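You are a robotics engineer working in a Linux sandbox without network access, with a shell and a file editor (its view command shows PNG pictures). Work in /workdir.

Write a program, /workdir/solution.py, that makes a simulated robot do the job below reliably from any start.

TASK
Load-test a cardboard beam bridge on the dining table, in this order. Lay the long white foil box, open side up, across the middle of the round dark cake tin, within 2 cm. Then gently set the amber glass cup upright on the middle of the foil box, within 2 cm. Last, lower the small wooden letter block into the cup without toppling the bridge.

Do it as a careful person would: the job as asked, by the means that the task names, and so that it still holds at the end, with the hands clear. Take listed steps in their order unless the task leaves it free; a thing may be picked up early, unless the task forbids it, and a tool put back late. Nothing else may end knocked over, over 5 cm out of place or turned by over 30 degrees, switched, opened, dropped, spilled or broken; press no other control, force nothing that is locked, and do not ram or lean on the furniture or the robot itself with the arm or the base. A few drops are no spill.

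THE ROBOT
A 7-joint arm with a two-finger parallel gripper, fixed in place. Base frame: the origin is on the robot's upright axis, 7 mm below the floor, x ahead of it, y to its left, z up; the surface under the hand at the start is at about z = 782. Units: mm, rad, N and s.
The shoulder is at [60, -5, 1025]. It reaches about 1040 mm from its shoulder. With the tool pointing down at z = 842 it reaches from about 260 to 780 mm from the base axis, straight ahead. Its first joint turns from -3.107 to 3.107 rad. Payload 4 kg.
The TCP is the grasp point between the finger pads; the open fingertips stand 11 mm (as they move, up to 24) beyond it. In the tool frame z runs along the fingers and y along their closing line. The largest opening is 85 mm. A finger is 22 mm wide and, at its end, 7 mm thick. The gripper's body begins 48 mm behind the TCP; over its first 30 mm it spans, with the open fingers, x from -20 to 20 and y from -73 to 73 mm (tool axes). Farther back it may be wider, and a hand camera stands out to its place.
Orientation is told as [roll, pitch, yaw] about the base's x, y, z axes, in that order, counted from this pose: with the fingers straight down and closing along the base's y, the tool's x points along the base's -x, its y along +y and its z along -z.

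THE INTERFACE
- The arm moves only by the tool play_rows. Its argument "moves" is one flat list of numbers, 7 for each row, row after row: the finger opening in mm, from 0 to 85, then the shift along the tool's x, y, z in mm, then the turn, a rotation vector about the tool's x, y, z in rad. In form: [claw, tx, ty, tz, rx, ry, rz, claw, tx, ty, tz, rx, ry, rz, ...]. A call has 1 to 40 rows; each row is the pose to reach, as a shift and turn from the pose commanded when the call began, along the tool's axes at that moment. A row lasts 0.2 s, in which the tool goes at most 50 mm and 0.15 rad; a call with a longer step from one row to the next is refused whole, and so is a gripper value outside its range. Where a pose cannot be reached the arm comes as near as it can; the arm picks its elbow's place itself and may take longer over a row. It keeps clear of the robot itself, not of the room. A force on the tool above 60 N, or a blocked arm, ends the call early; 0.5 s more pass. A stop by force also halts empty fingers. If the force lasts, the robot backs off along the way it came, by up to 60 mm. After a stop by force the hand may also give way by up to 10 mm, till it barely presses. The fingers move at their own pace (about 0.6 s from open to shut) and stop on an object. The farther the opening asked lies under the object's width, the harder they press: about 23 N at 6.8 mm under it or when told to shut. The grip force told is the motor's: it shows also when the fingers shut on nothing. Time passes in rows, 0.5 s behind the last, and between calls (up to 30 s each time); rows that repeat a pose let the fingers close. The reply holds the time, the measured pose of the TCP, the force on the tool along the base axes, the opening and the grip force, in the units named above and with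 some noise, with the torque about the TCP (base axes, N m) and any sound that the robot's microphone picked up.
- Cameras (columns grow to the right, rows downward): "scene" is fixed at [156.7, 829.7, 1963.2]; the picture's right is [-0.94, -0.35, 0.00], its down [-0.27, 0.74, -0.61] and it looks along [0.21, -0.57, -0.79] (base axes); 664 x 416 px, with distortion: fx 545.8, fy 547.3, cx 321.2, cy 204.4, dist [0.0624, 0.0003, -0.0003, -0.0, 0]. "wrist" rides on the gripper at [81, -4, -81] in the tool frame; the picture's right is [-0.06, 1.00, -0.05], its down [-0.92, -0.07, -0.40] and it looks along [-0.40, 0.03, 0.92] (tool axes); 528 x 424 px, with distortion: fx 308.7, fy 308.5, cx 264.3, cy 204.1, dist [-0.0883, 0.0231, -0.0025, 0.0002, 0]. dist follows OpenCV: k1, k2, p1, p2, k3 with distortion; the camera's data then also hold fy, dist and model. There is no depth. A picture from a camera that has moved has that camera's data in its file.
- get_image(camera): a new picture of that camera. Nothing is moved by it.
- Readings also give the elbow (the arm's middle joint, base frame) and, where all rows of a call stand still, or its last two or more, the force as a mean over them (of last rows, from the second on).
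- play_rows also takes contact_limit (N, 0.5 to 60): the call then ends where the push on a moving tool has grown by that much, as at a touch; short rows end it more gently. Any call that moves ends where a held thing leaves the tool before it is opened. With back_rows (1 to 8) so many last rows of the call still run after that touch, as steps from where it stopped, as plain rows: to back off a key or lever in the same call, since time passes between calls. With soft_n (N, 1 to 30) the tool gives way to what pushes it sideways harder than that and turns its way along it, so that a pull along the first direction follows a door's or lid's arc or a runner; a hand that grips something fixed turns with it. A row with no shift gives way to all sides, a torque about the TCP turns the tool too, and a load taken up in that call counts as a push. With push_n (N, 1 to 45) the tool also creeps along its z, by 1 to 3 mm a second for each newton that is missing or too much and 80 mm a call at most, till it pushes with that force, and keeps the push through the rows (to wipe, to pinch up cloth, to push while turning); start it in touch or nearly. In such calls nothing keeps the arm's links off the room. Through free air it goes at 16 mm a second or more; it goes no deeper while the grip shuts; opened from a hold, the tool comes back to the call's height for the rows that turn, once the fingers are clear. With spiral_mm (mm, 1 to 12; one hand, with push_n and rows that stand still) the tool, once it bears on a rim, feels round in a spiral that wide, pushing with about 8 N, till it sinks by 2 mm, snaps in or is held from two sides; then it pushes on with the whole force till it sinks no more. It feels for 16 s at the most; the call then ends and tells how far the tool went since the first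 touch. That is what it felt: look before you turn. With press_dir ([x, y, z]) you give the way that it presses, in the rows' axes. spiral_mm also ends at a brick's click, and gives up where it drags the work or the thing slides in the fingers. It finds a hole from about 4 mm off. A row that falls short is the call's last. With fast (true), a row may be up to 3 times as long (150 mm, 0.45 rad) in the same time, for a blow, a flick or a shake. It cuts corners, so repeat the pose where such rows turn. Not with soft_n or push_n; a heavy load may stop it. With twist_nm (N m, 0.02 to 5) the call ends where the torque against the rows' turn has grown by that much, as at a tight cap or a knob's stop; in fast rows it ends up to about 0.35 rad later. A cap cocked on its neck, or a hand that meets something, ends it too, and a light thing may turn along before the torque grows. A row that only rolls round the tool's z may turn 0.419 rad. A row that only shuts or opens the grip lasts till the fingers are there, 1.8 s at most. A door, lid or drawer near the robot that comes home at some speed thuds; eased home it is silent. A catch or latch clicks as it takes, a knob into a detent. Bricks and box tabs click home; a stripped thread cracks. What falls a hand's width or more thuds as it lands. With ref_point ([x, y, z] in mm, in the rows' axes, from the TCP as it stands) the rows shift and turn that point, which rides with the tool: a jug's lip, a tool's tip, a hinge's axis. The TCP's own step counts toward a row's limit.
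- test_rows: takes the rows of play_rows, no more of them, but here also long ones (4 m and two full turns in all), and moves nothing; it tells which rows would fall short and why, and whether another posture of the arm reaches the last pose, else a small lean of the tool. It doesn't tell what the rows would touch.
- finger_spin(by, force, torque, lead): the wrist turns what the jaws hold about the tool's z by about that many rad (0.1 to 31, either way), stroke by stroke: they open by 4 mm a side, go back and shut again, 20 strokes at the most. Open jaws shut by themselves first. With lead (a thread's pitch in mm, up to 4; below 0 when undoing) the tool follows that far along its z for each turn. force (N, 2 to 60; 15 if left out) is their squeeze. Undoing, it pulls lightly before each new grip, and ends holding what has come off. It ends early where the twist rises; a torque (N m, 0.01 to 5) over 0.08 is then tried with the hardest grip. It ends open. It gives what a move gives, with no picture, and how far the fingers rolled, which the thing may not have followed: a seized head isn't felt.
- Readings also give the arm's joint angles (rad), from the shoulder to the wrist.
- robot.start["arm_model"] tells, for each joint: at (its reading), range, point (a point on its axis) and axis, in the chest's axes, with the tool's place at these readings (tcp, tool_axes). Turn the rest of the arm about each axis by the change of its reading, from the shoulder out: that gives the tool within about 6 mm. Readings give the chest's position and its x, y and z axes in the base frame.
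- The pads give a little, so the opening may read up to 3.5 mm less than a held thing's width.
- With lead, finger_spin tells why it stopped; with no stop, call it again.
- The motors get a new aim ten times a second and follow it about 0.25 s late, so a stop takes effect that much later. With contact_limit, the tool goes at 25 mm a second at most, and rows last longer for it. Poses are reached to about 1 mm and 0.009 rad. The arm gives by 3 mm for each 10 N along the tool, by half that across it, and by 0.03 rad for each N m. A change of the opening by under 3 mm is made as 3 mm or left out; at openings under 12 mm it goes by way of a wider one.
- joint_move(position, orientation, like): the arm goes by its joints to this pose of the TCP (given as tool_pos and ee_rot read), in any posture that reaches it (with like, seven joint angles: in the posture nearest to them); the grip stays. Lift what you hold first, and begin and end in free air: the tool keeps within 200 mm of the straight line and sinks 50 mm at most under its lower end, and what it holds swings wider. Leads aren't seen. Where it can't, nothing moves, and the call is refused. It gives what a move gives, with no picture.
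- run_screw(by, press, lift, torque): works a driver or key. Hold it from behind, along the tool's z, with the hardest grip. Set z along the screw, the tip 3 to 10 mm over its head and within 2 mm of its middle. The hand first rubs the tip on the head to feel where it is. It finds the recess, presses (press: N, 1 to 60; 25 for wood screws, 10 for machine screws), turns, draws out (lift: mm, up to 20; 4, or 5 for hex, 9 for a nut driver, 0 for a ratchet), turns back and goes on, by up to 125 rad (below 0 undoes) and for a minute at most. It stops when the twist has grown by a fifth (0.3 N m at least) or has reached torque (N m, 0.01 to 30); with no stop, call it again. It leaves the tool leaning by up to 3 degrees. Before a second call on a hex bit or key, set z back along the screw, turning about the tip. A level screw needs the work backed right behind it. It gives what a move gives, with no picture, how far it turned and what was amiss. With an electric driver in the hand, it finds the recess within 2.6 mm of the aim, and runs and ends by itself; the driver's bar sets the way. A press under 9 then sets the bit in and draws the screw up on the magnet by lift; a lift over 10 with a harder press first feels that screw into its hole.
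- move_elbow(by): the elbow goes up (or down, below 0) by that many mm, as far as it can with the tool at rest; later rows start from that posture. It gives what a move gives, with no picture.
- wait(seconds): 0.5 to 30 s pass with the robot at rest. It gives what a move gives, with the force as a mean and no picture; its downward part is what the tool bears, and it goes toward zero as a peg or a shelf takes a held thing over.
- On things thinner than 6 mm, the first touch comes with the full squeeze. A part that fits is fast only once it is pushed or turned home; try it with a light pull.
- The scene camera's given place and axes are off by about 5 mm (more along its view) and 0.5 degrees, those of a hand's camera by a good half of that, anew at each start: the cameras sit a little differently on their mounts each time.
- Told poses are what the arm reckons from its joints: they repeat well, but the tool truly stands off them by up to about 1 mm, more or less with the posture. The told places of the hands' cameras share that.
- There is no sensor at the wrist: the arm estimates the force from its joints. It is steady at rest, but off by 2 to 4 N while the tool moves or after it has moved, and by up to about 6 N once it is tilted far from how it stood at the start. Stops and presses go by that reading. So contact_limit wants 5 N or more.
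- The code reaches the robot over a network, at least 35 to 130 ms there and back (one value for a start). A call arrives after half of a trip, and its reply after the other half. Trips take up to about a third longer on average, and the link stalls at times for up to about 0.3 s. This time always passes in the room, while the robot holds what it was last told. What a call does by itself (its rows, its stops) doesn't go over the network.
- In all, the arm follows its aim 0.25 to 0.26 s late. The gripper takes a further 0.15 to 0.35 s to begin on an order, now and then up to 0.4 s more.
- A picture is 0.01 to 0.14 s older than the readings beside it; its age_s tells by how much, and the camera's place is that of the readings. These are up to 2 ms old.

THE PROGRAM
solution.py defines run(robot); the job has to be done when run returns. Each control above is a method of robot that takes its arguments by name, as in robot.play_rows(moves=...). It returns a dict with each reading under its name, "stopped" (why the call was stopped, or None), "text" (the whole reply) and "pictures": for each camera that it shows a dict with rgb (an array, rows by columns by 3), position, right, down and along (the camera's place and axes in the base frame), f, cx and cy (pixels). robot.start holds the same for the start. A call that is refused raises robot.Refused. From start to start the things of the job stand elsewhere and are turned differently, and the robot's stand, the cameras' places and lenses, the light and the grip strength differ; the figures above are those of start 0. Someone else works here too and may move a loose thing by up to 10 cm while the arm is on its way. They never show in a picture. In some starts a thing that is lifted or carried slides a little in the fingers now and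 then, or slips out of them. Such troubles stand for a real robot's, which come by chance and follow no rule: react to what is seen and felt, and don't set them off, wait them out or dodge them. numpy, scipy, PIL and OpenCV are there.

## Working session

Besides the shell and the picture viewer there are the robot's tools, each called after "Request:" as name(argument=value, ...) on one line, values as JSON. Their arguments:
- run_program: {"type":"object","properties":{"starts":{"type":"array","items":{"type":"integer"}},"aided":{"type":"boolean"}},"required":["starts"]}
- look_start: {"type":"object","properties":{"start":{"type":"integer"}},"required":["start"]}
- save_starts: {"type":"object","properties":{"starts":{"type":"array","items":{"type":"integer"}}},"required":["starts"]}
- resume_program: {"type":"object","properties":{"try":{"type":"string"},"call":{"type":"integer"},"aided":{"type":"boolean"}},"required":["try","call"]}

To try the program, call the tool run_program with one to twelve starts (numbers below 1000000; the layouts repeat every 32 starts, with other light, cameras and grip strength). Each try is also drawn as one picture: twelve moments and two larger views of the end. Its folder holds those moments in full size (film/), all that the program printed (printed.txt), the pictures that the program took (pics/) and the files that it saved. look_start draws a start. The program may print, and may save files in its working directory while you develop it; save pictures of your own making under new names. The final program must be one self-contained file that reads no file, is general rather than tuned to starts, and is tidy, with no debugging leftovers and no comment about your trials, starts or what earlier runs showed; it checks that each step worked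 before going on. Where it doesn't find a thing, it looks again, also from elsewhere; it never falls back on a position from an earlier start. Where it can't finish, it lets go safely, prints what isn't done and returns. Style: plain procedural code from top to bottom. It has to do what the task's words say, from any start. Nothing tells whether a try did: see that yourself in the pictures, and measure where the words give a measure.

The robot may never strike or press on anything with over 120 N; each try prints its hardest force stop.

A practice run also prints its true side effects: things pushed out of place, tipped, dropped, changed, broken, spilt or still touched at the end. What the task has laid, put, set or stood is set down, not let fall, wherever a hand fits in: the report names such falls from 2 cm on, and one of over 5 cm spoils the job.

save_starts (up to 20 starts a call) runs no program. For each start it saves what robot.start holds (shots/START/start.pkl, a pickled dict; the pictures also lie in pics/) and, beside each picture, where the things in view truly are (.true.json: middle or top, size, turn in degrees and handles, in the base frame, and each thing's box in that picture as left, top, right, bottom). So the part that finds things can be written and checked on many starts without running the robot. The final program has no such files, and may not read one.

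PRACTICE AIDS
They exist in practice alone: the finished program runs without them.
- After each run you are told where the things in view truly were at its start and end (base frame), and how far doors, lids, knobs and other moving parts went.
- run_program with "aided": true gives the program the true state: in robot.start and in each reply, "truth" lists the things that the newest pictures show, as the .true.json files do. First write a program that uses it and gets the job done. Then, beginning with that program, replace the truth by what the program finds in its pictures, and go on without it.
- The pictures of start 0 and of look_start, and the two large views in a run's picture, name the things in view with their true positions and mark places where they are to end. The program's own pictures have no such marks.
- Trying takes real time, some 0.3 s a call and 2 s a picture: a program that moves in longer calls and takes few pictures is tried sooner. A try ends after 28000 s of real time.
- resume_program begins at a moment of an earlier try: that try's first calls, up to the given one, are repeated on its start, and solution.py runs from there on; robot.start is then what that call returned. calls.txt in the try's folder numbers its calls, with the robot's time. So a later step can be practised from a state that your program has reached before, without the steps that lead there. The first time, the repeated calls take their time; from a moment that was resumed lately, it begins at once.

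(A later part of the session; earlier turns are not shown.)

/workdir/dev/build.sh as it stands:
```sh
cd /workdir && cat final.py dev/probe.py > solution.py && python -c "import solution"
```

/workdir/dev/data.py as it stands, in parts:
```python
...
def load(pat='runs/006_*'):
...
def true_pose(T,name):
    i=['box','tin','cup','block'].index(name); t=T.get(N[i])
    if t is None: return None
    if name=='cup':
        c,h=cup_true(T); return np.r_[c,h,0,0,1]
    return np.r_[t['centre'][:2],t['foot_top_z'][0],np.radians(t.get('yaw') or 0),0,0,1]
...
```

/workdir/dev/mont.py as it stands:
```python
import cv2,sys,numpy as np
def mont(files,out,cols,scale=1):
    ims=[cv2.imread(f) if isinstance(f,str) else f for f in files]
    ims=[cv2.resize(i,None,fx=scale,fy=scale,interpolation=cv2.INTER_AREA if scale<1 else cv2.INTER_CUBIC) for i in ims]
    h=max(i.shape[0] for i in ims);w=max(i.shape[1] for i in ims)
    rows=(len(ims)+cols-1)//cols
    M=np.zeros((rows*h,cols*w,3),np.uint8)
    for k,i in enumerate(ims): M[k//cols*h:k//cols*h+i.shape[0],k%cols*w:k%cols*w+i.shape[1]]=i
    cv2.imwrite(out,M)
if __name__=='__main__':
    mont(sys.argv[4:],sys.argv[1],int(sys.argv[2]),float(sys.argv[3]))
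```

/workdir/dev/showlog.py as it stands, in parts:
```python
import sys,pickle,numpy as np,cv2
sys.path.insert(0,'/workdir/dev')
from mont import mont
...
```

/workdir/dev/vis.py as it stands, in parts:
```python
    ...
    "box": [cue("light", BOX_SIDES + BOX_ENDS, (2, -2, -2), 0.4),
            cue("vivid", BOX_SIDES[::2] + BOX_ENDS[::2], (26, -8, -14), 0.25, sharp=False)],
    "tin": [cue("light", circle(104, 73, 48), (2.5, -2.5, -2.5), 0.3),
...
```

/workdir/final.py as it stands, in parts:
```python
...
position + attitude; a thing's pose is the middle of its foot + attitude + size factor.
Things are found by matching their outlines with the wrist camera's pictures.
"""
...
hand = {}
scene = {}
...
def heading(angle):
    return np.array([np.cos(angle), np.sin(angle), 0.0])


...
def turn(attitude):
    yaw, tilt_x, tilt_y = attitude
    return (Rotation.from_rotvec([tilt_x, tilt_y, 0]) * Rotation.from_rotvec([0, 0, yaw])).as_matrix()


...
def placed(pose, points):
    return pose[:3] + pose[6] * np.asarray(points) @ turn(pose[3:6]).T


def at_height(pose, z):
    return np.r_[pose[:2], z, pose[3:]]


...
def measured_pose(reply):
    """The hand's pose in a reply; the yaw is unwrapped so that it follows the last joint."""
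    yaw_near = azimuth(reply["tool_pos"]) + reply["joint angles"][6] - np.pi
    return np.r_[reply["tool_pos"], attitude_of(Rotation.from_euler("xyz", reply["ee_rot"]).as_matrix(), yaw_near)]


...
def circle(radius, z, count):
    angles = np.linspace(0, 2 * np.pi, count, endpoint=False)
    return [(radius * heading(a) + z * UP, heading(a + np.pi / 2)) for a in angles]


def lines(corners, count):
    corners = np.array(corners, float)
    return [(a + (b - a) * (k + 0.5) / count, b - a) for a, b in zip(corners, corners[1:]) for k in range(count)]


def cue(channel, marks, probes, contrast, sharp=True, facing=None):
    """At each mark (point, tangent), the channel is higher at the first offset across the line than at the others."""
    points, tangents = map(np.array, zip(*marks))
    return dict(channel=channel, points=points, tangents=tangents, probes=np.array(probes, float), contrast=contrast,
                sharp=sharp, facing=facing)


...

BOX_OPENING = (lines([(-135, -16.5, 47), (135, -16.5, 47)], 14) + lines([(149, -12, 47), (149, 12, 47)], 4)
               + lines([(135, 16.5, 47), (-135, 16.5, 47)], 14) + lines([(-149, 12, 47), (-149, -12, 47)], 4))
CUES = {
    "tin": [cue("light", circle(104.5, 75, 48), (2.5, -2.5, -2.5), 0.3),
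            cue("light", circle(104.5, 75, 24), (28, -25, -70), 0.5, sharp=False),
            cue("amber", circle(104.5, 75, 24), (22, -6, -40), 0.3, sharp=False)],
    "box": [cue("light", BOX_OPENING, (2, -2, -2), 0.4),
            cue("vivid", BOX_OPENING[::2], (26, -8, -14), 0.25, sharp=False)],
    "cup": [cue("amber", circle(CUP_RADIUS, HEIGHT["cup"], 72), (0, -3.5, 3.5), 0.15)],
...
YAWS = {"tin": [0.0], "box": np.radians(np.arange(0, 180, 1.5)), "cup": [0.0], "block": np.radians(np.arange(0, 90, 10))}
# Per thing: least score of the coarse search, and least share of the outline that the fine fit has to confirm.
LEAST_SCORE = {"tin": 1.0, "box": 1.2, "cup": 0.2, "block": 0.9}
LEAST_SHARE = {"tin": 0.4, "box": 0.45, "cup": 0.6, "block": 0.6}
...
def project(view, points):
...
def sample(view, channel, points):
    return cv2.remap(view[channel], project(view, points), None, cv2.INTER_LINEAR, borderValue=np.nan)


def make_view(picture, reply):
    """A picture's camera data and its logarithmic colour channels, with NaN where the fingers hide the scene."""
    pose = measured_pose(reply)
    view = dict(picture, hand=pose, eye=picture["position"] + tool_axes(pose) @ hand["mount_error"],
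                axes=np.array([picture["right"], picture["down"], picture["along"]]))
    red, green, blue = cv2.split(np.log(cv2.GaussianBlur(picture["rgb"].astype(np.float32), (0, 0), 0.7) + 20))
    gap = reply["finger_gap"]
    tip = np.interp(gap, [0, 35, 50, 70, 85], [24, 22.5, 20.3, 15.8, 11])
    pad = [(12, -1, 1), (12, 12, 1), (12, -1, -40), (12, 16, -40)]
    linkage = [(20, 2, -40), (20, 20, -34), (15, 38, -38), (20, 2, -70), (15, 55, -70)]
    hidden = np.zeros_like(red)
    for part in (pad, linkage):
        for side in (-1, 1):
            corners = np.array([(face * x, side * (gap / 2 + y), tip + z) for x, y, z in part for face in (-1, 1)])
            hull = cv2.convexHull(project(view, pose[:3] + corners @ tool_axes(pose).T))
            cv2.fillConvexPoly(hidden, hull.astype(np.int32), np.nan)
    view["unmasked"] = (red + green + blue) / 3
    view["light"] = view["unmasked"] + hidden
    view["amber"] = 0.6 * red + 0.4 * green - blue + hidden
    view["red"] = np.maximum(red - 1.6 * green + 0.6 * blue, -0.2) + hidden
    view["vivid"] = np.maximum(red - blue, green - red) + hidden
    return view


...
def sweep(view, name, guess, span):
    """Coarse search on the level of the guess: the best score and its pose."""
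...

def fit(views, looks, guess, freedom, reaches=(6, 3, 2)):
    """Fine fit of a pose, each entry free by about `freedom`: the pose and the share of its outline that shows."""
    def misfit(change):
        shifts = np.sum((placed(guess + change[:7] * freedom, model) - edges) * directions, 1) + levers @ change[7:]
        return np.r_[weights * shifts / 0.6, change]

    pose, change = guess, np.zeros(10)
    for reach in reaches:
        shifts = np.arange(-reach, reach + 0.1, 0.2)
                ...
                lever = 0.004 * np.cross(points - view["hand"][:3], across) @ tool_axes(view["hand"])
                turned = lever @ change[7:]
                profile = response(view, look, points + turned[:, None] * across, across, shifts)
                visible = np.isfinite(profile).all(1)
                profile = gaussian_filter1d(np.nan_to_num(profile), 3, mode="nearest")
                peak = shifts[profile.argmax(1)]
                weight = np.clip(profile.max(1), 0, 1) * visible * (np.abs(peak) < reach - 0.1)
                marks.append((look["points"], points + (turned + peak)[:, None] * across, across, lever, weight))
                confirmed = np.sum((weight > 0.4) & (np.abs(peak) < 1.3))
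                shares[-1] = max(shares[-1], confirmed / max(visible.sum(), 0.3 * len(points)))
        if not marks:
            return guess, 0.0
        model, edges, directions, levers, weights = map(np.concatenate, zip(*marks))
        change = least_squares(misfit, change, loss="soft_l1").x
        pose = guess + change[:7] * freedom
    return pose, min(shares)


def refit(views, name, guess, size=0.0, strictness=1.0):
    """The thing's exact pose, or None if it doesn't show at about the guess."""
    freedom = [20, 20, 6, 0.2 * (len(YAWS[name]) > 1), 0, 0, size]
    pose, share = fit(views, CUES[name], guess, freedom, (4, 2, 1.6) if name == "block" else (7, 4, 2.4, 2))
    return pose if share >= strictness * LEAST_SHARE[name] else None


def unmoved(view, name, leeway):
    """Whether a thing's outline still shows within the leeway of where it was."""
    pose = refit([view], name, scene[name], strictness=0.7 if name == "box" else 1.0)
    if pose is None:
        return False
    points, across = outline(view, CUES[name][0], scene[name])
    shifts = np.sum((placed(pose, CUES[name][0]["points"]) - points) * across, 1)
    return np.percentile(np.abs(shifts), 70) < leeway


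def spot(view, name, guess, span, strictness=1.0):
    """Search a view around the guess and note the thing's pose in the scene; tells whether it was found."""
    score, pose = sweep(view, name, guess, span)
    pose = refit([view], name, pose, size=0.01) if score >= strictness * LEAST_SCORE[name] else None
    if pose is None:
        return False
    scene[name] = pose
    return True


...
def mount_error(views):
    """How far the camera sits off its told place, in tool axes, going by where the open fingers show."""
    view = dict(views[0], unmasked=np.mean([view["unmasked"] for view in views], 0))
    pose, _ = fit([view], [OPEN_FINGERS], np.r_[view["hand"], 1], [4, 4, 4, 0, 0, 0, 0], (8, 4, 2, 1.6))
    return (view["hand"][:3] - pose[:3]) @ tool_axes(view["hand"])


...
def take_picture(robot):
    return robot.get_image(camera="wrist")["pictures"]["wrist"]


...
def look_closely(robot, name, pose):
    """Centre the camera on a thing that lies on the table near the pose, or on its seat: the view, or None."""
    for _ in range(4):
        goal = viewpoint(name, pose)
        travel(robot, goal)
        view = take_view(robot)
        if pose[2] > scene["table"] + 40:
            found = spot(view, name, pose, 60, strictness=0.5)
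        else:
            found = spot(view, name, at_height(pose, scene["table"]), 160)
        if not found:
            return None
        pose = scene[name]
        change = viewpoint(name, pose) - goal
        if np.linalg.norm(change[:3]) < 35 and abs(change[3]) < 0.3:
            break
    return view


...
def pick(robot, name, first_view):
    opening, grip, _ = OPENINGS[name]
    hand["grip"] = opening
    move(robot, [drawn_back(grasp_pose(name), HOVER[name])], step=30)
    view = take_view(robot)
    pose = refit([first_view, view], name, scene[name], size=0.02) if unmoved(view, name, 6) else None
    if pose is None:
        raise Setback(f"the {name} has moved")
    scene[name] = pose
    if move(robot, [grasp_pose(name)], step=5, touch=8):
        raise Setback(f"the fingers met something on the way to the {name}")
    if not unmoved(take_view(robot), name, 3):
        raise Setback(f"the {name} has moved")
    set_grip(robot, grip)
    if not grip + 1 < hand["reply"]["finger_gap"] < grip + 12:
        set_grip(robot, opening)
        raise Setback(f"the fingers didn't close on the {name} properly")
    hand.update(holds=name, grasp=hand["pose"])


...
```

```bash
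cd /workdir && cat > dev/sum.sh <<'EOF'
cd /workdir; for d in runs/$1_*; do echo "$d: $(grep -E 'Setback|Stopping|Not done|Done|CRASH|While' $d/printed.txt | uniq -c | tr -s ' ' | tr '\n' '|')"; done
EOF
sh dev/sum.sh 008; cat > dev/boxgrip.py <<'EOF'
import sys,glob,pickle
for d in sorted(glob.glob('runs/'+sys.argv[1])):
    L=pickle.load(open(d+'/log.pkl','rb'))
    print(d[5:],[(round(k['moves'][-7],1),r['finger_gap'],r['gripper_force']) for n,k,r in L if n=='play_rows' and 41<k['moves'][-7]<56][:5],'cup',[r['gripper_force'] for n,k,r in L if n=='play_rows' and k['moves'][0]==0][:1])
EOF
python dev/boxgrip.py '00[78]_*'; grep -v '^ *$' runs/008_start14/printed.txt | awk '/PICK box/{f=1} f' | grep -E "play|LOWER" | cut -c1-140 | sed -n '2,8p;17,21p;29,32p'
```

```text
runs/008_start14:  1 Done. Off the middle: box 3 mm, cup 4 mm, block 3 mm.|
runs/008_start15:  1 Done. Off the middle: box 1 mm, cup 1 mm, block 1 mm.|
runs/008_start16:  1 Setback: the box is not between the fingers.| 1 Done. Off the middle: box 1 mm, cup 3 mm, block 1 mm.|
runs/008_start17:  1 Done. Off the middle: box 6 mm, cup 2 mm, block 1 mm.|
runs/008_start18:  1 Stopping: the box has shifted under the cup.| 1 Not done: placing the box, the cup, the block.|
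runs/008_start19:  1 Done. Off the middle: box 0 mm, cup 1 mm, block 1 mm.|
runs/008_start20:  1 Done. Off the middle: box 3 mm, cup 1 mm, block 0 mm.|
runs/008_start21:  1 Stopping: the tin is nowhere to be seen.| 1 Not done: placing the cup, the block.|
runs/008_start22:  1 Stopping: the tin is nowhere to be seen.| 1 Not done: placing the cup, the block.|
runs/008_start23:  1 Setback: the box is not between the fingers.| 1 Done. Off the middle: box 1 mm, cup 2 mm, block 1 mm.|
runs/008_start24:  1 Done. Off the middle: box 1 mm, cup 2 mm, block 2 mm.|
runs/008_start27:  1 Done. Off the middle: box 7 mm, cup 9 mm, block 3 mm.|
007_start12 [(42, 47.3, 24.6), (42.0, 47.3, 24.4), (42.0, 47.3, 24.5), (42.0, 47.3, 24.6)] cup [23.9]
007_start13 [(42, 45.5, 22.2), (42.0, 45.5, 21.9), (42.0, 45.5, 22.1), (42.0, 45.5, 21.8)] cup [48.9]
007_start14 [(42, 44.5, 32.8), (42.0, 44.5, 31.8), (42.0, 44.5, 31.4), (42.0, 44.5, 31.7)] cup [85.9]
007_start27 [(42, 44.8, 30.8), (42.0, 51.2, 0.1), (42.0, 42.8, 0.0), (42.0, 42.4, 0.0)] cup []
008_start14 [(42, 43.5, 19.8), (42.0, 43.5, 20.3), (42.0, 43.5, 20.5), (42.0, 43.5, 20.0)] cup [85.2]
008_start15 [(42, 46.7, 27.1), (42.0, 46.7, 27.4), (42.0, 46.7, 27.7), (42.0, 46.7, 28.0)] cup [55.1]
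008_start16 [(42, 44.4, 17.0), (42.0, 40.9, 0.1), (42.0, 40.9, 0.1), (42.0, 40.9, 0.0), (42, 44.1, 20.1)] cup [70.2]
008_start17 [(42, 46.8, 18.8), (42.0, 46.8, 19.0), (42.0, 46.8, 18.1), (42.0, 46.8, 18.9)] cup [35.7]
008_start18 [(42, 45.2, 30.0), (42.0, 45.2, 29.2), (42.0, 45.2, 29.0), (42.0, 45.2, 29.4)] cup [62.9]
008_start19 [(42, 47.3, 18.6), (42.0, 47.3, 19.1), (42.0, 47.3, 18.7), (42.0, 47.3, 18.4)] cup [29.3]
008_start20 [(42, 45.3, 24.9), (42.0, 45.3, 25.1), (42.0, 45.3, 25.2), (42.0, 45.3, 24.8)] cup [74.2]
008_start21 [(42, 44.4, 29.6), (42.0, 44.4, 29.0), (42.0, 44.4, 29.2), (42.0, 44.4, 29.2)] cup [88.9]
008_start22 [(42, 45.1, 40.5), (42.0, 45.1, 39.8), (42.0, 45.1, 40.0), (42.0, 45.1, 39.7)] cup [89.8]
008_start23 [(42, 45.3, 27.1), (42.0, 41.9, 0.1), (42.0, 41.9, 0.2), (42.0, 41.9, 0.0), (42, 45.0, 31.5)] cup [90.1]
008_start24 [(42, 47.3, 25.1), (42.0, 46.8, 24.7), (42.0, 46.8, 25.0), (42.0, 46.8, 25.1)] cup [25.9]
008_start27 [(42, 44.4, 30.6), (42.0, 44.4, 30.9), (42.0, 44.4, 30.5), (42.0, 44.4, 30.7)] cup [92.5]
#15 play 43.3 [544.9, 72.8, 809.8] [0.002, 0.002, 1.379] F [1.5, -0.3, 0.4] g 85.1 0.0 j7 -1.85 
#17 play 45.9 [545.1, 72.3, 810.6] [-0.002, 0.003, 1.379] F [-1.7, 1.1, 3.8] g 43.5 19.8 j7 -1.854  heard: crack
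#18 play 53.0 [527.1, 441.1, 905.9] [-0.007, 0.002, -2.394] F [1.1, 0.9, -7.8] g 43.5 20.3 j7 -0.201 
#20 play 54.8 [527.6, 442.8, 900.2] [0.002, 0.005, -2.377] F [1.9, -0.5, -5.3] g 43.5 20.5 j7 -0.19 
#21 play 59.5 [528.2, 441.6, 883.7] [0.002, 0.005, -2.384] F [1.1, 1.2, -5.5] g 43.5 20.0 j7 -0.216 stopped in row 20: the force on the tool
    LOWER box True [0.27 0.24 3.16]
#22 play 61.3 [528.2, 441.6, 883.6] [0.002, 0.005, -2.384] F [1.9, -0.2, 0.3] g 70.4 0.0 j7 -0.216 
#36 play 89.6 [497.0, 385.3, 991.6] [-0.115, -0.002, 2.684] F [-0.3, 1.3, -2.9] g 5.1 85.3 j7 -1.229 
#37 play 94.7 [495.4, 384.6, 970.5] [-0.112, -0.003, 2.684] F [0.5, -1.2, -0.9] g 5.1 84.2 j7 -1.232 stopped in row 22: the force on the too
    LOWER cup True [-0.61 -0.82 -0.37]
#38 play 96.4 [495.4, 384.6, 970.6] [-0.112, -0.003, 2.684] F [0.9, -0.7, -0.2] g 30.1 0.1 j7 -1.232 
#39 play 98.5 [492.3, 379.8, 1030.4] [-0.112, -0.003, 2.684] F [1.0, 0.4, -0.7] g 30.1 0.0 j7 -1.222 
#52 play 127.0 [520.2, 440.5, 965.4] [0.0, 0.002, 2.375] F [1.6, -0.3, 1.6] g 34.9 84.3 j7 -1.557 
#53 play 131.3 [521.3, 440.5, 944.8] [0.009, 0.004, 2.375] F [2.7, -0.8, 0.4] g 34.9 84.9 j7 -1.559 
    LOWER block False [ 0.43  0.4  -0.04]
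#54 play 133.1 [521.4, 440.5, 944.7] [0.009, 0.004, 2.375] F [1.7, -1.0, 0.3] g 40.3 0.1 j7 -1.559 
```

```bash
cd /workdir && cat > solution.py <<'EOF'
def g(robot,*a):
    m=[]
    for x in a: m+=[x,0,0,0,0,0,0]
    r=robot.play_rows(moves=m)
    print(a,r['time_s'],r['finger_gap'],r['gripper_force'],*[l for l in r['text'].split('\n') if l.startswith('heard')])
def run(robot):
    g(robot,56,56); g(robot,53,53)
    for a in (50,49,48,47.5,47,46.5,46,45.5,45,47,44.5,44,47,43,47,42,47,41,40,39,47):
        g(robot,a+3.2,a+3.2,a,a)
EOF
```

```text
(no output)
```

Request:
resume_program(try="runs/008_start14", call=16, aided=true)

```text
start 14: the program ran to its end; ended at 83 s after 23 calls; force stops 0; side effects: foil box broken; the hand isn't clear of foil box; picture: runs/009_start14/film.png
truly, at the start (base frame, mm): kitchen foil box middle [544.0, 74.0, 801.0], turned -101.0 degrees; cake tin middle [527.0, 439.0, 809.0], turned 180.0 degrees; ribbed glass cup middle [687.0, -17.0, 818.0], turned -102.0 degrees; letter block middle [660.0, 184.0, 795.0], turned 120.0 degrees; wooden place mat middle [620.0, 90.0, 775.0], turned -84.0 degrees
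truly, at the end (base frame, mm): kitchen foil box middle [545.0, 74.0, 801.0], turned -101.0 degrees; cake tin middle [527.0, 439.0, 809.0], turned 180.0 degrees; ribbed glass cup middle [687.0, -17.0, 818.0], turned -102.0 degrees; letter block middle [660.0, 184.0, 795.0], turned 120.0 degrees; wooden place mat middle [620.0, 90.0, 774.0], turned -84.0 degrees; preserve jar middle [562.0, -241.0, 832.0], turned -33.0 degrees; near chair middle [560.0, 122.0, 420.0], turned 96.0 degrees; table runner middle [912.0, 157.0, 769.0], its own corners [[697.0, 567.0, 712.0], [777.0, -286.0, 726.0], [1124.0, -249.0, 718.0], [1045.0, 600.0, 720.0]], 91% lying open; patterned vase middle [948.0, 145.0, 893.0], turned -64.0 degrees
truly, parts that move: right table leaf slides from 0 (shut) to 250 (open) mm: 0 at the start, 0 to 0 on the way, 0 at the end
(56, 56) 44.8 56.3 0.0
(53, 53) 46.3 53.1 0.1
(53.2, 53.2, 50, 50) 47.6 50.6 0.3
(52.2, 52.2, 49, 49) 49.2 49.6 0.1
(51.2, 51.2, 48, 48) 50.8 48.0 1.1
(50.7, 50.7, 47.5, 47.5) 52.6 48.0 1.1
(50.2, 50.2, 47, 47) 54.5 47.7 4.2
(49.7, 49.7, 46.5, 46.5) 55.9 47.7 7.4
(49.2, 49.2, 46, 46) 57.5 47.4 9.6
(48.7, 48.7, 45.5, 45.5) 59.2 46.7 21.8
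(48.2, 48.2, 45, 45) 60.6 46.7 21.4
(50.2, 50.2, 47, 47) 62.0 48.0 1.7
(47.7, 47.7, 44.5, 44.5) 64.2 46.4 18.8
(47.2, 47.2, 44, 44) 66.1 46.4 24.2
(50.2, 50.2, 47, 47) 68.4 47.4 1.2
(46.2, 46.2, 43, 43) 70.5 44.8 23.8
(50.2, 50.2, 47, 47) 72.7 47.4 0.0
(45.2, 45.2, 42, 42) 74.3 44.5 32.6
(50.2, 50.2, 47, 47) 76.1 46.7 0.0
(44.2, 44.2, 41, 41) 77.7 43.2 34.5 heard: crack
(43.2, 43.2, 40, 40) 79.6 42.2 36.2
(42.2, 42.2, 39, 39) 81.5 41.9 38.2
(50.2, 50.2, 47, 47) 83.2 46.7 0.2
```

```bash
cd /workdir && cat > dev/rp.py <<'EOF'
import sys,pickle,glob; sys.path[:0]=['/workdir/dev','/workdir']
import numpy as np,cv2, final as F
from final import *
from data import true_pose,N
from mont import mont
np.set_printoptions(precision=2,suppress=True,linewidth=200)
def views(d):
    """call number -> (view, truth so far)"""
    L=pickle.load(open(d+'/log.pkl','rb')); shots={}; T={}
    for i,(n,k,r) in enumerate(L):
        T=dict(T)
        for x in r.get('truth') or []: T[x['name']]=x
        if 'tool_pos' in r: last=r
        if n=='get_image' and 'wrist' in r['pictures']: shots[i]=(r['pictures']['wrist'],last,T)
    F.hand['mount_error']=np.zeros(3)
    F.hand['mount_error']=F.mount_error([F.make_view(*s[:2]) for s in list(shots.values())[:3]])
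    return {i:(dict(F.make_view(*s[:2]),reply=s[1]),s[2]) for i,s in shots.items()}
def draw(v,items=(),txt=''):
    a=np.ascontiguousarray(v['rgb'][...,::-1])
    for name,p,col in items:
        for u in project(v,placed(p,CUES[name][0]['points'])): cv2.circle(a,tuple(int(round(float(x))) for x in u),1,col,-1)
    cv2.putText(a,txt,(4,16),0,.55,(0,255,255),2)
    return a
EOF
for s in 18 27 21; do grep -v '^ *$' runs/008_start$s/printed.txt | awk '/LOWER cup/{f=1} f' | grep -E "picture|(sweep|fit) (box|tin)" | cut -c1-100 | head -17 | grep -v "picture.*zzz" | awk '/picture/{printf "%s\n",$1; next} {print}' | tr '\n' ' ' | sed 's/  */ /g; s/#/\n#/g'; echo; done
```

```text
#44 sweep tin span 160 score 1.02 [467.01 423.34 780. 0.81] fit tin 1 share 0.67 [467.12 423.62 776.53 0.81 0. 0. 1. ] shift [ 0.11 0.28 -3.47 sweep box span 60 score 1.06 [474.62 431.12 851.19 0.81] fit box 1 share 0.67 [478.27 433.4 844.94 0.8 0. 0. 0.99] shift [ 3.64 2.28 -6.26 
#46 sweep box span 60 score 1.23 [473.27 428.4 844.94 0.81] fit box 1 share 0.89 [470.99 425.61 841.14 0.8 0. 0. 1. ] shift [-2.27 -2.79 -3.79 
#48 
#50 
#52 
#55 
#62 sweep tin span 160 score 1.16 [467.12 423.62 780. 0.81] fit tin 1 share 0.67 [467.03 423.59 776.37 0.81 0. 0. 1. ] shift [-0.09 -0.03 -3.63 sweep box span 60 score 1.05 [477.03 431.09 851.01 0.81] fit box 1 share 0.56 [477.46 432.66 845.3 0.8 0. 0. 0.99] shift [ 0.43 1.57 -5.72 

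#42 sweep tin span 160 score 1.10 [631.47 328.45 770. 0.52] fit tin 1 share 0.71 [631.68 328.27 767.4 0.52 0. 0. 1. ] shift [ 0.21 -0.18 -2.6 sweep box span 60 score 1.11 [631.68 330.77 842.14 0.52] fit box 1 share 0.86 [632.08 329.76 842.6 0.52 0. 0. 1. ] shift [ 0.4 -1.01 0.46 
#44 
#46 
#48 
#51 
#58 sweep tin span 160 score 1.26 [631.68 328.27 770. 0.52] fit tin 1 share 0.65 [631.87 328.53 767.14 0.52 0. 0. 1. ] shift [ 0.19 0.26 -2.86 sweep box span 60 score 1.02 [616.87 321.03 841.85 0.52] fit box 1 share 0.58 [615.59 320.04 832.52 0.52 0. 0. 0.99] shift [-1.28 -0.99 -9.33 
#60 sweep box span 60 score 1.05 [623.09 325.04 832.52 0.52] fit box 1 share 0.78 [625.6 325.79 831.64 0.52 0. 0. 1. ] shift [ 2.51 0.75 -0.88 

#42 sweep tin span 160 score 0.91 [509.92 426.33 768. 0.76] 
#45 sweep tin span 400 score 0.95 [323.9 -98.2 768. -0.36] 
#47 sweep tin span 400 score 1.18 [519. 370.4 768. 0.68] 
#49 sweep tin span 160 score 1.17 [509. 422.9 768. 0.76] fit tin 1 share 0.71 [510.04 423.85 764.98 0.76 0. 0. 1. ] shift [ 1.04 0.95 -3.02 
#51 sweep tin span 160 score 0.91 [510.04 423.85 768. 0.76] 
#54 sweep tin span 400 score 1.14 [509.6 397.9 768. 0.72] 
#56 sweep tin span 160 score 0.89 [509.6 422.9 768. 0.75] 
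#59 sweep tin span 400 score 1.31 [512.7 421.6 768. 0.75] 
```

```bash
cd /workdir && cat > /tmp/v.py <<'EOF'
import sys; sys.path.insert(0,'dev')
from rp import *
ims=[]
for d,cs in (('008_start18',(44,)),('008_start27',(58,)),('007_start12',(63,))):
    V=views('runs/'+d)
    c0=[c for c in V if c>22][0]
    for c in (c0,)+cs:
        v,T=V[c]; t=true_pose(T,'box')
        g=np.stack(np.broadcast_arrays(np.arange(-190,190,.5)[:,None],np.arange(-60,60,.5)[None,:],47.),-1)
        P=project(v,placed(t,g)); a=cv2.remap(np.ascontiguousarray(v['rgb'][...,::-1]),P,None,cv2.INTER_CUBIC)
        for p in CUES['box'][0]['points']: cv2.circle(a,(int((p[1]+60)*2),int((p[0]+190)*2)),1,(0,0,255),-1)
        ims.append(a)
mont(ims,'/tmp/a.png',6,1)
EOF
python /tmp/v.py
```

```text
(no output)
```

View /tmp/a.png

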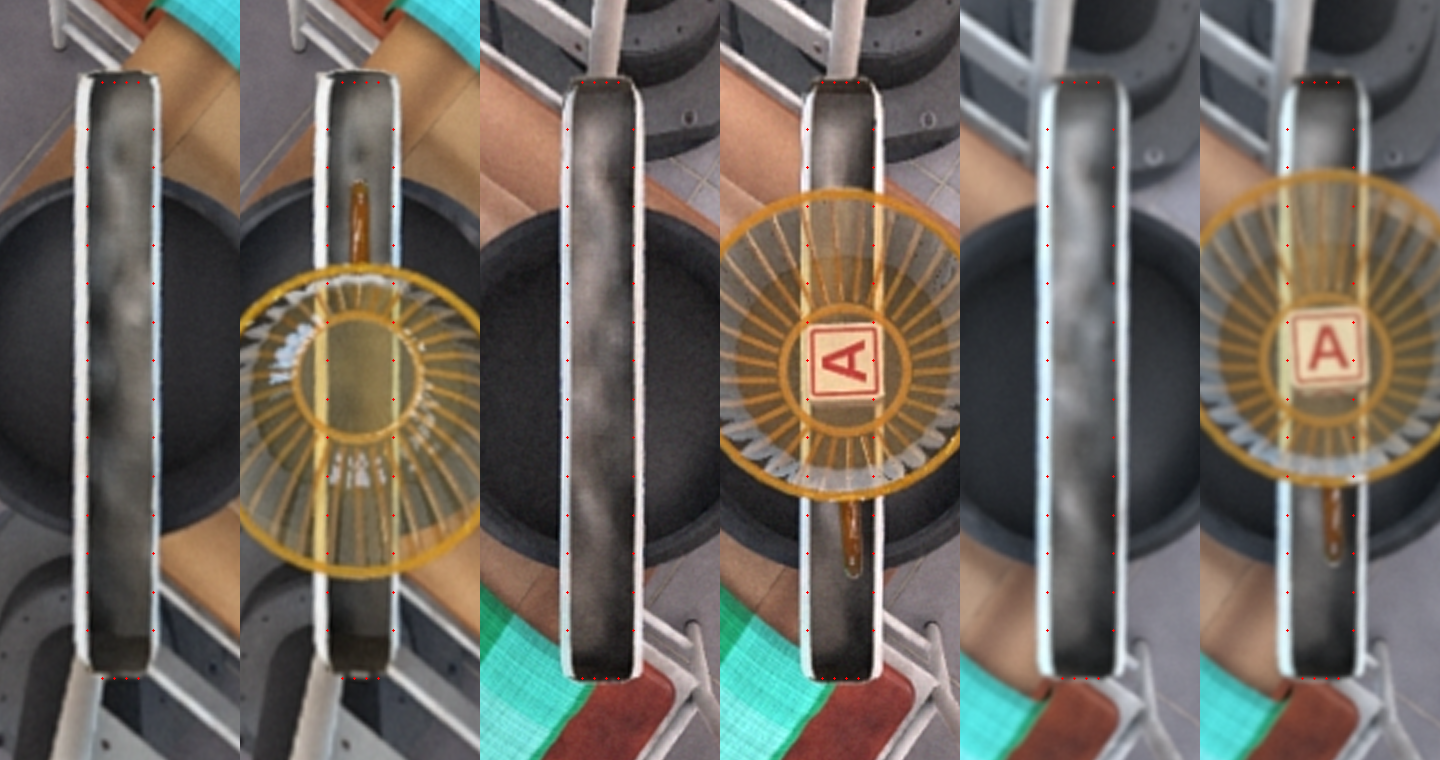

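```bash
cd /workdir && cat > dev/t13.py <<'EOF'
import sys; sys.path.insert(0,'dev')
from rp import *
rng=np.random.default_rng(0)
def variant(side,end,strip,ch,n,pr):
    OP=(lines([(-side,-16.3,47),(side,-16.3,47)],16)+lines([(end,-12,47),(end,12,47)],4)+lines([(side,16.3,47),(-side,16.3,47)],16)+lines([(-end,12,47),(-end,-12,47)],4))
    EN=[m for x in (-1,1) for y in (-19,19) for m in lines([(strip*x,y+x,47),(strip*x,y-x,47)],n)]
    return [cue(ch,OP+EN,(2,-2,-2),0.4),cue('vivid',OP[::2],(26,-8,-14),0.25,sharp=False)] if not pr else [cue('light',OP,(2,-2,-2),0.4),cue('vivid',OP[::2],(26,-8,-14),0.25,sharp=False),cue(ch,EN,(pr,-pr,-pr),0.5)]
VS={'old':F.CUES['box'],'a':variant(148,149,147,'light',2,0),'b':variant(148,149,147,'blue',2,0),'c':variant(148,149,147,'blue',3,5),'d':variant(148,149,147,'light',3,5)}
E={}
for d in sorted(glob.glob('runs/00[78]_*')):
    txt=open(d+'/printed.txt').read().split('\n'); cs=[]
    for l in txt:
        if 'picture' in l: c=int(l.split()[0][1:])
        if 'sweep box span 60' in l or 'sweep box span 160' in l: cs.append((c,int(l.split()[3])))
    V=views(d)
    for c,span in cs[:7]:
        v,T=V[c]; t=true_pose(T,'box'); on=t[2]>820
        if (span==60)!=on: continue
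        v['blue']=np.log(cv2.GaussianBlur(v['rgb'][...,2].astype(np.float32),(0,0),.7)+20)+0*v['light']
        kind='mat' if not on else 'loaded' if true_pose(T,'cup')[2]>850 else 'bridge'
        g=t+np.r_[rng.uniform(-20,20,2),rng.uniform(-2,2),0,0,0,0]
        for k in VS:
            F.CUES['box']=VS[k]
            s,q=sweep(v,'box',g,60); p,h=fit([v],VS[k],q,[20,20,1,.2,0,0,.005],(7,4,2.4,2))
            E.setdefault((kind,k),[]).append(np.r_[((q-t)[:3]@turn(t[3:6]))[0],(p-t)[:3]@turn(t[3:6]),s,h])
for k in sorted(E): e=np.array(E[k]); print(k,len(e),e[:,:4].mean(0),e[:,:4].std(0),np.abs(e[:,:4]-e[:,:4].mean(0)).max(0),e[:,4:].min(0))
EOF
time python dev/t13.py
```

```text
('bridge', 'a') 25 [ 0.85  0.77  1.03 -0.17] [2.38 2.68 0.65 1.42] [5.32 6.7  1.63 2.39] [0.84 0.62]
('bridge', 'b') 25 [ 0.63  0.54  1.04 -0.19] [3.17 2.94 0.66 1.41] [8.76 6.35 1.65 2.41] [0.85 0.67]
('bridge', 'c') 25 [ 2.12  2.11  0.97 -0.34] [4.17 3.83 0.68 1.32] [8.46 8.25 1.87 2.43] [1.57 0.75]
('bridge', 'd') 25 [ 1.88  2.23  0.98 -0.33] [4.2  3.96 0.68 1.32] [8.7  7.79 1.76 2.41] [1.52 0.72]
('bridge', 'old') 25 [0.68 0.95 1.01 0.06] [5.99 6.26 0.68 1.21] [27.48 28.97  1.69  2.06] [0.91 0.67]
('loaded', 'a') 26 [ 1.5   1.56 -1.27  0.5 ] [ 9.23  8.21 11.3   1.16] [39.92 36.38 56.34  2.01] [0.84 0.15]
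('loaded', 'b') 26 [-0.09  0.13  1.03  0.5 ] [4.64 3.81 0.89 1.16] [17.88 14.37  1.77  2.02] [0.84 0.6 ]
('loaded', 'c') 26 [-0.37 -0.02  0.99  0.19] [7.33 7.14 0.92 1.29] [31.12 30.8   1.72  2.58] [1.45 0.67]
('loaded', 'd') 26 [-1.22 -0.88 -0.56  0.22] [9.61 9.13 7.44 1.27] [31.27 29.92 36.9   2.63] [1.44 0.58]
('loaded', 'old') 26 [-1.92 -0.69  1.01  0.47] [8.06 7.3  0.89 1.21] [30.46 28.71  1.79  2.4 ] [0.87 0.5 ]
('mat', 'a') 18 [-1.3  -0.5   1.65  0.26] [4.05 2.31 0.89 1.21] [12.51  6.44  1.81  1.99] [1.45 0.73]
('mat', 'b') 18 [-0.88 -0.18  1.63  0.18] [4.91 3.31 0.9  1.18] [12.93  7.5   1.84  2.06] [1.46 0.71]
('mat', 'c') 18 [ 4.25  2.64  1.62 -0.27] [4.99 4.21 0.92 1.29] [10.55  8.37  1.86  2.61] [1.97 0.75]
('mat', 'd') 18 [3.45 1.27 1.61 0.08] [4.29 3.24 0.9  1.21] [ 9.75 10.18  1.84  2.18] [1.82 0.78]
('mat', 'old') 18 [-0.14  0.23  1.63  0.28] [2.02 1.86 0.91 1.17] [3.66 4.35 1.88 1.91] [1.64 0.78]
real	0m50.871s
user	0m50.362s
sys	0m0.590s
```

```bash
cd /workdir && cat > dev/t14.py <<'EOF'
import sys; sys.path.insert(0,'dev')
from rp import *
R={}; ENDS=[]
for d in sorted(glob.glob('runs/00[78]_*')):
    txt=open(d+'/printed.txt').read().split('\n'); cs=[]
    for l in txt:
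        if 'picture' in l: c=int(l.split()[0][1:])
        if 'sweep box span 60' in l or 'sweep box span 160' in l: cs.append((c,int(l.split()[3])))
    V=views(d); seen=set()
    for c,span in cs[:7]:
        v,T=V[c]; t=true_pose(T,'box'); on=t[2]>820
        if (span==60)!=on: continue
        kind='mat' if not on else 'loaded' if true_pose(T,'cup')[2]>850 else 'bridge'
        if kind in seen: continue
        seen.add(kind)
        p,_=fit([v],CUES['box'],t,[20,20,0,.2,0,0,0]); t[:3]+=turn(t[3:6])[:,1]*((p-t)[:3]@turn(t[3:6]))[1]; t[3]=p[3]
        g=np.stack(np.broadcast_arrays(np.arange(-200,200,1.)[:,None],np.array([-19.5,-13,13,19.5])[None,:],47.),-1)
        a=sample(v,'light',placed(t,g)); c=np.nan_to_num(np.clip(np.minimum(a[:,0]-a[:,1],a[:,3]-a[:,2])/.6,0,1))
        R.setdefault(kind,[]).append(c)
        if kind!='loaded' and len(ENDS)<16:
            g=np.stack(np.broadcast_arrays(np.r_[np.arange(-170,-120,.5),np.arange(120,170,.5)][:,None],np.arange(-32,32,.7)[None,:],47.),-1)
            ENDS.append(cv2.remap(np.ascontiguousarray(v['rgb'][...,::-1]),project(v,placed(t,g)),None,cv2.INTER_CUBIC))
im=np.vstack([np.vstack(R[k]+[np.ones(400)*.5]) for k in R]); im=cv2.cvtColor(cv2.resize((im*255).astype(np.uint8),None,fx=3,fy=6,interpolation=0),cv2.COLOR_GRAY2BGR)
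im[:,150]=im[:,1050]=(0,0,255)
mont([im,np.hstack(ENDS)],'/tmp/a.png',1,1); print(list(R))
EOF
time python dev/t14.py
```

```text
['mat', 'bridge', 'loaded']
real	0m2.724s
user	0m2.219s
sys	0m0.605s
```

View /tmp/a.png

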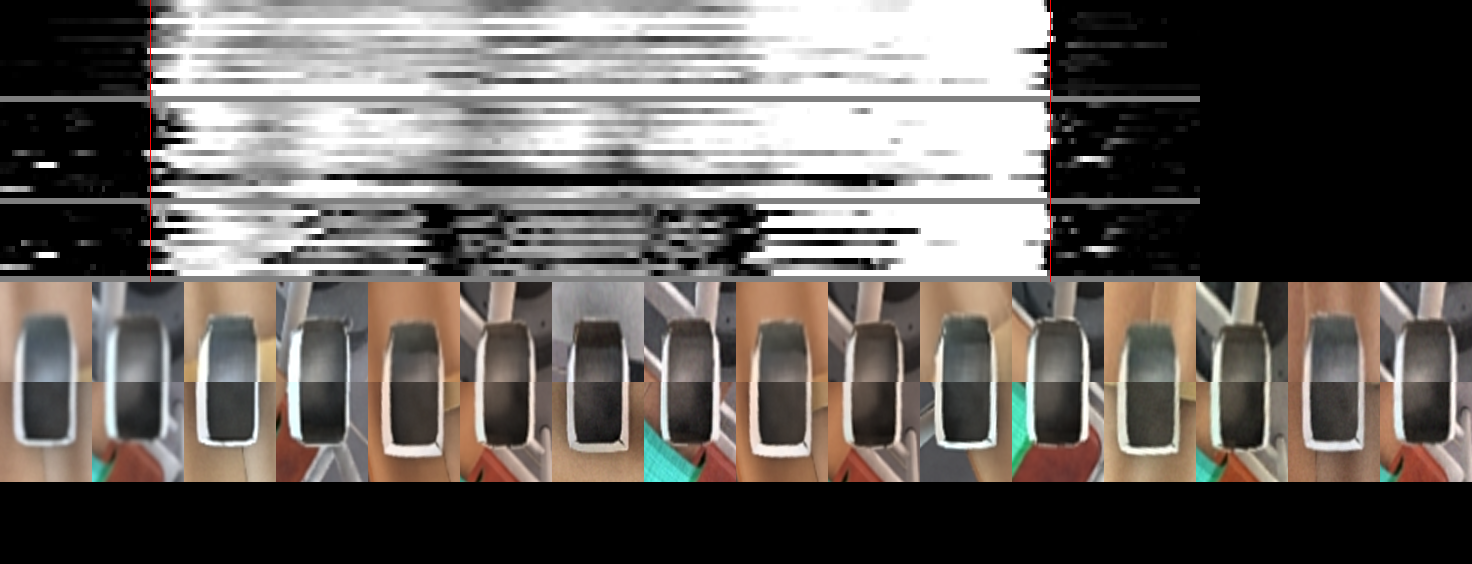

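```bash
cd /workdir && python - <<'EOF'
s=open('final.py').read()
a=s.index('BOX_OPENING = '); b=s.index('CUES = {')
s=s[:a]+'''BOX_SIDES = lines([(-145, -16, 47), (145, -16, 47)], 16) + lines([(145, 16, 47), (-145, 16, 47)], 16)
BOX_ENDS = lines([(149, -12, 47), (149, 12, 47)], 2) + lines([(-149, 12, 47), (-149, -12, 47)], 2)
'''+s[b:]
s=s.replace('cue("light", BOX_OPENING,','cue("light", BOX_SIDES,').replace('BOX_OPENING[::2]','BOX_SIDES[::2] + BOX_ENDS')
s=s.replace('(np.abs(peak) < 1.3)','(np.abs(peak) < 0.65 * reach)')
a=s.index('def refit'); b=s.index('def unmoved')
s=s[:a]+'''def refit(views, name, guess, strictness=1.0):
    """The thing's exact pose, or None if it doesn't show at about the guess."""
    pose, share = fit(views, CUES[name], guess, FREEDOM[name], REACHES[name])
    return pose if share >= strictness * LEAST_SHARE[name] else None


'''+s[b:]
s=s.replace('def fit(views, looks, guess, freedom, reaches=(6, 3, 2)):','def fit(views, looks, guess, freedom, reaches):')
s=s.replace('''# Per thing: least score''','''FREEDOM = {"tin": [20, 20, 6, 0, 0, 0, 0.01], "box": [20, 20, 0, 0.2, 0, 0, 0],
           "cup": [20, 20, 6, 0, 0, 0, 0.015], "block": [20, 20, 6, 0.2, 0, 0, 0.015]}
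REACHES = {"tin": (7, 4, 2.4, 2), "box": (7, 4, 3), "cup": (7, 4, 2.4, 2), "block": (4, 2, 1.8)}
# Per thing: least score''')
s=s.replace('''def spot(''','''def centred_box(view, box):
    """The box's pose, slid along its length to lie midway between the ends of its two white side walls."""
    along = np.arange(-240.0, 241.0)
    stripes = np.stack(np.broadcast_arrays(along[:, None], [-19.5, -12, 12, 19.5], 47.0), -1)
    wall, inside, other_inside, other_wall = sample(view, "light", placed(box, stripes)).T
    walled = np.nan_to_num(np.clip(np.minimum(wall - inside, other_wall - other_inside) / 0.5, 0, 1))
    template = np.clip((148 - np.abs(np.arange(-170, 171))) / 8, -1, 1)
    return np.r_[placed(box, [np.correlate(walled, template).argmax() - 70, 0, 0]), box[3:]]


def spot(''')
s=s.replace('''        return False
    scene[name] = pose
    return True''','''        return False
    scene[name] = centred_box(view, pose) if name == "box" else pose
    return True''')
s=s.replace('refit([view], name, pose, size=0.01)','refit([view], name, pose)').replace(', scene[name], size=0.02)',', scene[name])')
s=s.replace('''at_height(pose, scene["table"]), 160)''','''at_height(pose, scene["table"]), 160, strictness=1.0 if name == "box" else 0.5)''')
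open('final.py','w').write(s)
EOF
cat > dev/t13.py <<'EOF'
import sys; sys.path.insert(0,'dev')
from rp import *
rng=np.random.default_rng(0)
E={};U={}
_fit=F.fit
def fit2(*a):
    global last
    p,last=_fit(*a); return p,last
F.fit=fit2
for d in sorted(glob.glob('runs/00[78]_*')):
    txt=open(d+'/printed.txt').read().split('\n'); cs={}
    for l in txt:
        if 'picture' in l: c=int(l.split()[0][1:])
        if 'sweep box span 60' in l or 'sweep box span 160' in l: cs[c]=int(l.split()[3])
        if 'fit box' in l: cs.setdefault(c,0)
    V=views(d)
    for c,span in list(cs.items())[:11]:
        v,T=V[c]; t=true_pose(T,'box'); on=t[2]>820
        if span==0:
            kind='cup' if v['reply']['finger_gap']<10 else ('hover' if v['hand'][2]>t[2]+70 else 'at')+str(on)
            b=scene['box']; lw=[l for l in np.arange(.5,10,.5) if unmoved(v,'box',l)]+[99]; s=last
            fa=0
            for k in range(6):
                scene['box']=b+np.r_[heading(rng.uniform(0,7))[:2]*rng.uniform(30,100),0,0,0,0,0]; fa+=unmoved(v,'box',5)/6
            scene['box']=b
            U.setdefault(kind,[]).append((lw[0],s,fa)); continue
        if (span==60)!=on: continue
        kind='mat' if not on else 'loaded' if true_pose(T,'cup')[2]>850 else 'bridge'
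        g=t+np.r_[rng.uniform(-20,20,2),rng.uniform(-2,2),0,0,0,0]
        ok=spot(v,'box',g,span,.5); p=scene['box']
        E.setdefault(kind,[]).append(np.r_[((p-t)[:3]@turn(t[3:6]))[:2],sweep(v,'box',g,span)[0],last,ok])
for k in sorted(E): e=np.array(E[k]); print(k,len(e),e[:,:2].mean(0),e[:,:2].std(0),np.abs(e[:,:2]).max(0),e[:,2:].min(0))
for k in U: e=np.array(U[k]); print(k,len(e),np.sort(e[:,0])[-4:],np.sort(e[:,1])[:4],e[:,2].mean())
EOF
time python dev/t13.py
```

```text
bridge 23 [1.97 1.01] [3.16 0.66] [7.52 2.61] [1.06 0.91 1.  ]
loaded 25 [0.45 0.98] [2.9  0.93] [8.46 2.61] [1.   0.66 1.  ]
mat 18 [-0.08  1.66] [2.27 0.87] [5.58 3.32] [1.58 0.97 1.  ]
hoverFalse 18 [2.  2.  2.  2.5] [0.86 0.88 0.88 0.89] 0.21296296296296297
atFalse 18 [2.  3.5 3.5 3.5] [0.32 0.33 0.47 0.69] 0.2037037037037037
cup 18 [1.5 2.  2.5 2.5] [0.48 0.48 0.5  0.5 ] 0.10185185185185185
hoverTrue 2 [0.5 0.5] [0.96 1.  ] 0.41666666666666663
real	0m36.927s
user	0m35.398s
sys	0m0.688s
```

```bash
cd /workdir && cat > dev/t15.py <<'EOF'
import sys; sys.path.insert(0,'dev')
from rp import *
E={}
def cb(view,box,wall,ins,clip,mode,z,ramp):
    along=np.arange(-240.,241.); ys=np.r_[-np.array(wall),-ins,ins,wall]; n=len(wall)
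    a=sample(view,'light',placed(box,np.stack(np.broadcast_arrays(along[:,None],ys,z),-1))).T
    l=a[:n].max(0)-a[n]; r=a[n+2:].max(0)-a[n+1]
    w=np.clip(np.minimum(l,r)/clip,0,1) if mode==0 else (np.clip(l/clip,0,1)+np.clip(r/clip,0,1))/2
    w=np.nan_to_num(w); t=np.clip((149-np.abs(np.arange(-170,171)))/ramp,-1,1)
    return placed(box,[np.correlate(w,t).argmax()-70,0,0])
for d in sorted(glob.glob('runs/00[78]_*')):
    txt=open(d+'/printed.txt').read().split('\n'); cs={}
    for l in txt:
        if 'picture' in l: c=int(l.split()[0][1:])
        if 'sweep box span 60' in l or 'sweep box span 160' in l: cs[c]=int(l.split()[3])
    V=views(d); seen=set()
    for c,span in list(cs.items())[:11]:
        v,T=V[c]; t=true_pose(T,'box'); on=t[2]>820
        if (span==60)!=on: continue
        kind='mat' if not on else 'loaded' if true_pose(T,'cup')[2]>850 else 'bridge'
        if kind in seen: continue
        seen.add(kind)
        ok=spot(v,'box',t,30,.5); p=scene['box']
        for wall in ((19.5,),(17,19,21),(16,18,20,22)):
          for ins in (9,12):
            for clip in (.25,.5):
              for mode in (0,1):
                q=cb(v,p,wall,ins,clip,mode,47.,8)
                E.setdefault((wall,ins,clip,mode),{}).setdefault(kind,[]).append(((q-t[:3])@turn(t[3:6]))[0])
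for k in E: print(k,*[f'| {n} {np.mean(e):.1f} {np.std(e):.1f} {np.abs(e).max():.1f}' for n,e in E[k].items()])
EOF
time python dev/t15.py
```

```text
((19.5,), 9, 0.25, 0) | mat -1.6 1.8 5.4 | bridge 0.8 3.1 6.0 | loaded -0.3 2.8 5.6
((19.5,), 9, 0.25, 1) | mat -2.0 1.8 6.4 | bridge -0.5 3.8 9.0 | loaded -1.0 3.3 6.6
((19.5,), 9, 0.5, 0) | mat -0.5 2.2 6.0 | bridge 1.5 2.9 7.5 | loaded 1.2 3.0 8.0
((19.5,), 9, 0.5, 1) | mat -0.8 1.9 5.0 | bridge 0.1 3.3 5.5 | loaded -0.4 2.9 5.0
((19.5,), 12, 0.25, 0) | mat -1.2 1.5 4.0 | bridge 0.9 3.1 6.5 | loaded 0.4 3.2 7.0
((19.5,), 12, 0.25, 1) | mat -1.5 1.4 4.0 | bridge 0.1 3.6 7.5 | loaded -0.4 3.7 8.0
((19.5,), 12, 0.5, 0) | mat -0.2 2.0 5.0 | bridge 1.3 3.0 7.5 | loaded 1.0 3.0 8.0
((19.5,), 12, 0.5, 1) | mat -0.6 1.8 5.0 | bridge 0.5 3.2 7.5 | loaded 0.1 3.4 8.0
((17, 19, 21), 9, 0.25, 0) | mat -1.5 2.1 6.4 | bridge -0.9 2.8 5.5 | loaded -1.5 2.8 6.0
((17, 19, 21), 9, 0.25, 1) | mat -1.8 1.9 6.4 | bridge -1.2 4.0 9.0 | loaded -1.2 3.3 5.6
((17, 19, 21), 9, 0.5, 0) | mat -0.5 1.9 4.4 | bridge -0.1 2.4 5.5 | loaded -0.7 2.2 6.0
((17, 19, 21), 9, 0.5, 1) | mat -0.6 1.6 4.0 | bridge -0.7 3.3 5.5 | loaded -1.3 2.8 5.6
((17, 19, 21), 12, 0.25, 0) | mat -1.5 1.7 4.0 | bridge -0.1 2.9 5.5 | loaded -0.8 2.9 6.0
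((17, 19, 21), 12, 0.25, 1) | mat -1.3 1.7 4.0 | bridge -0.3 4.3 10.6 | loaded -1.1 3.5 5.6
((17, 19, 21), 12, 0.5, 0) | mat -0.2 1.8 4.0 | bridge 0.4 2.5 5.5 | loaded -0.3 2.4 5.0
((17, 19, 21), 12, 0.5, 1) | mat -0.4 1.7 4.0 | bridge -0.4 3.3 6.5 | loaded -0.7 3.4 6.0
((16, 18, 20, 22), 9, 0.25, 0) | mat -1.5 2.0 5.4 | bridge -1.0 2.5 5.5 | loaded -1.3 2.9 6.0
((16, 18, 20, 22), 9, 0.25, 1) | mat -1.9 2.0 6.4 | bridge -1.0 4.2 9.0 | loaded -3.7 7.6 27.6
((16, 18, 20, 22), 9, 0.5, 0) | mat -0.4 1.8 4.0 | bridge -0.1 2.3 5.5 | loaded -0.8 2.2 6.0
((16, 18, 20, 22), 9, 0.5, 1) | mat -0.6 1.6 4.0 | bridge -0.7 3.2 5.5 | loaded -1.3 2.9 5.0
((16, 18, 20, 22), 12, 0.25, 0) | mat -1.7 1.6 4.0 | bridge -0.6 2.6 5.5 | loaded -1.3 2.6 6.0
((16, 18, 20, 22), 12, 0.25, 1) | mat -1.4 1.6 4.0 | bridge -0.3 4.3 10.6 | loaded -1.1 3.5 5.6
((16, 18, 20, 22), 12, 0.5, 0) | mat -0.4 1.8 4.0 | bridge -0.1 2.4 5.5 | loaded -0.7 2.4 6.0
((16, 18, 20, 22), 12, 0.5, 1) | mat -0.4 1.6 4.0 | bridge -0.7 3.2 6.5 | loaded -0.9 3.2 5.4
real	0m7.238s
user	0m6.881s
sys	0m0.495s
```

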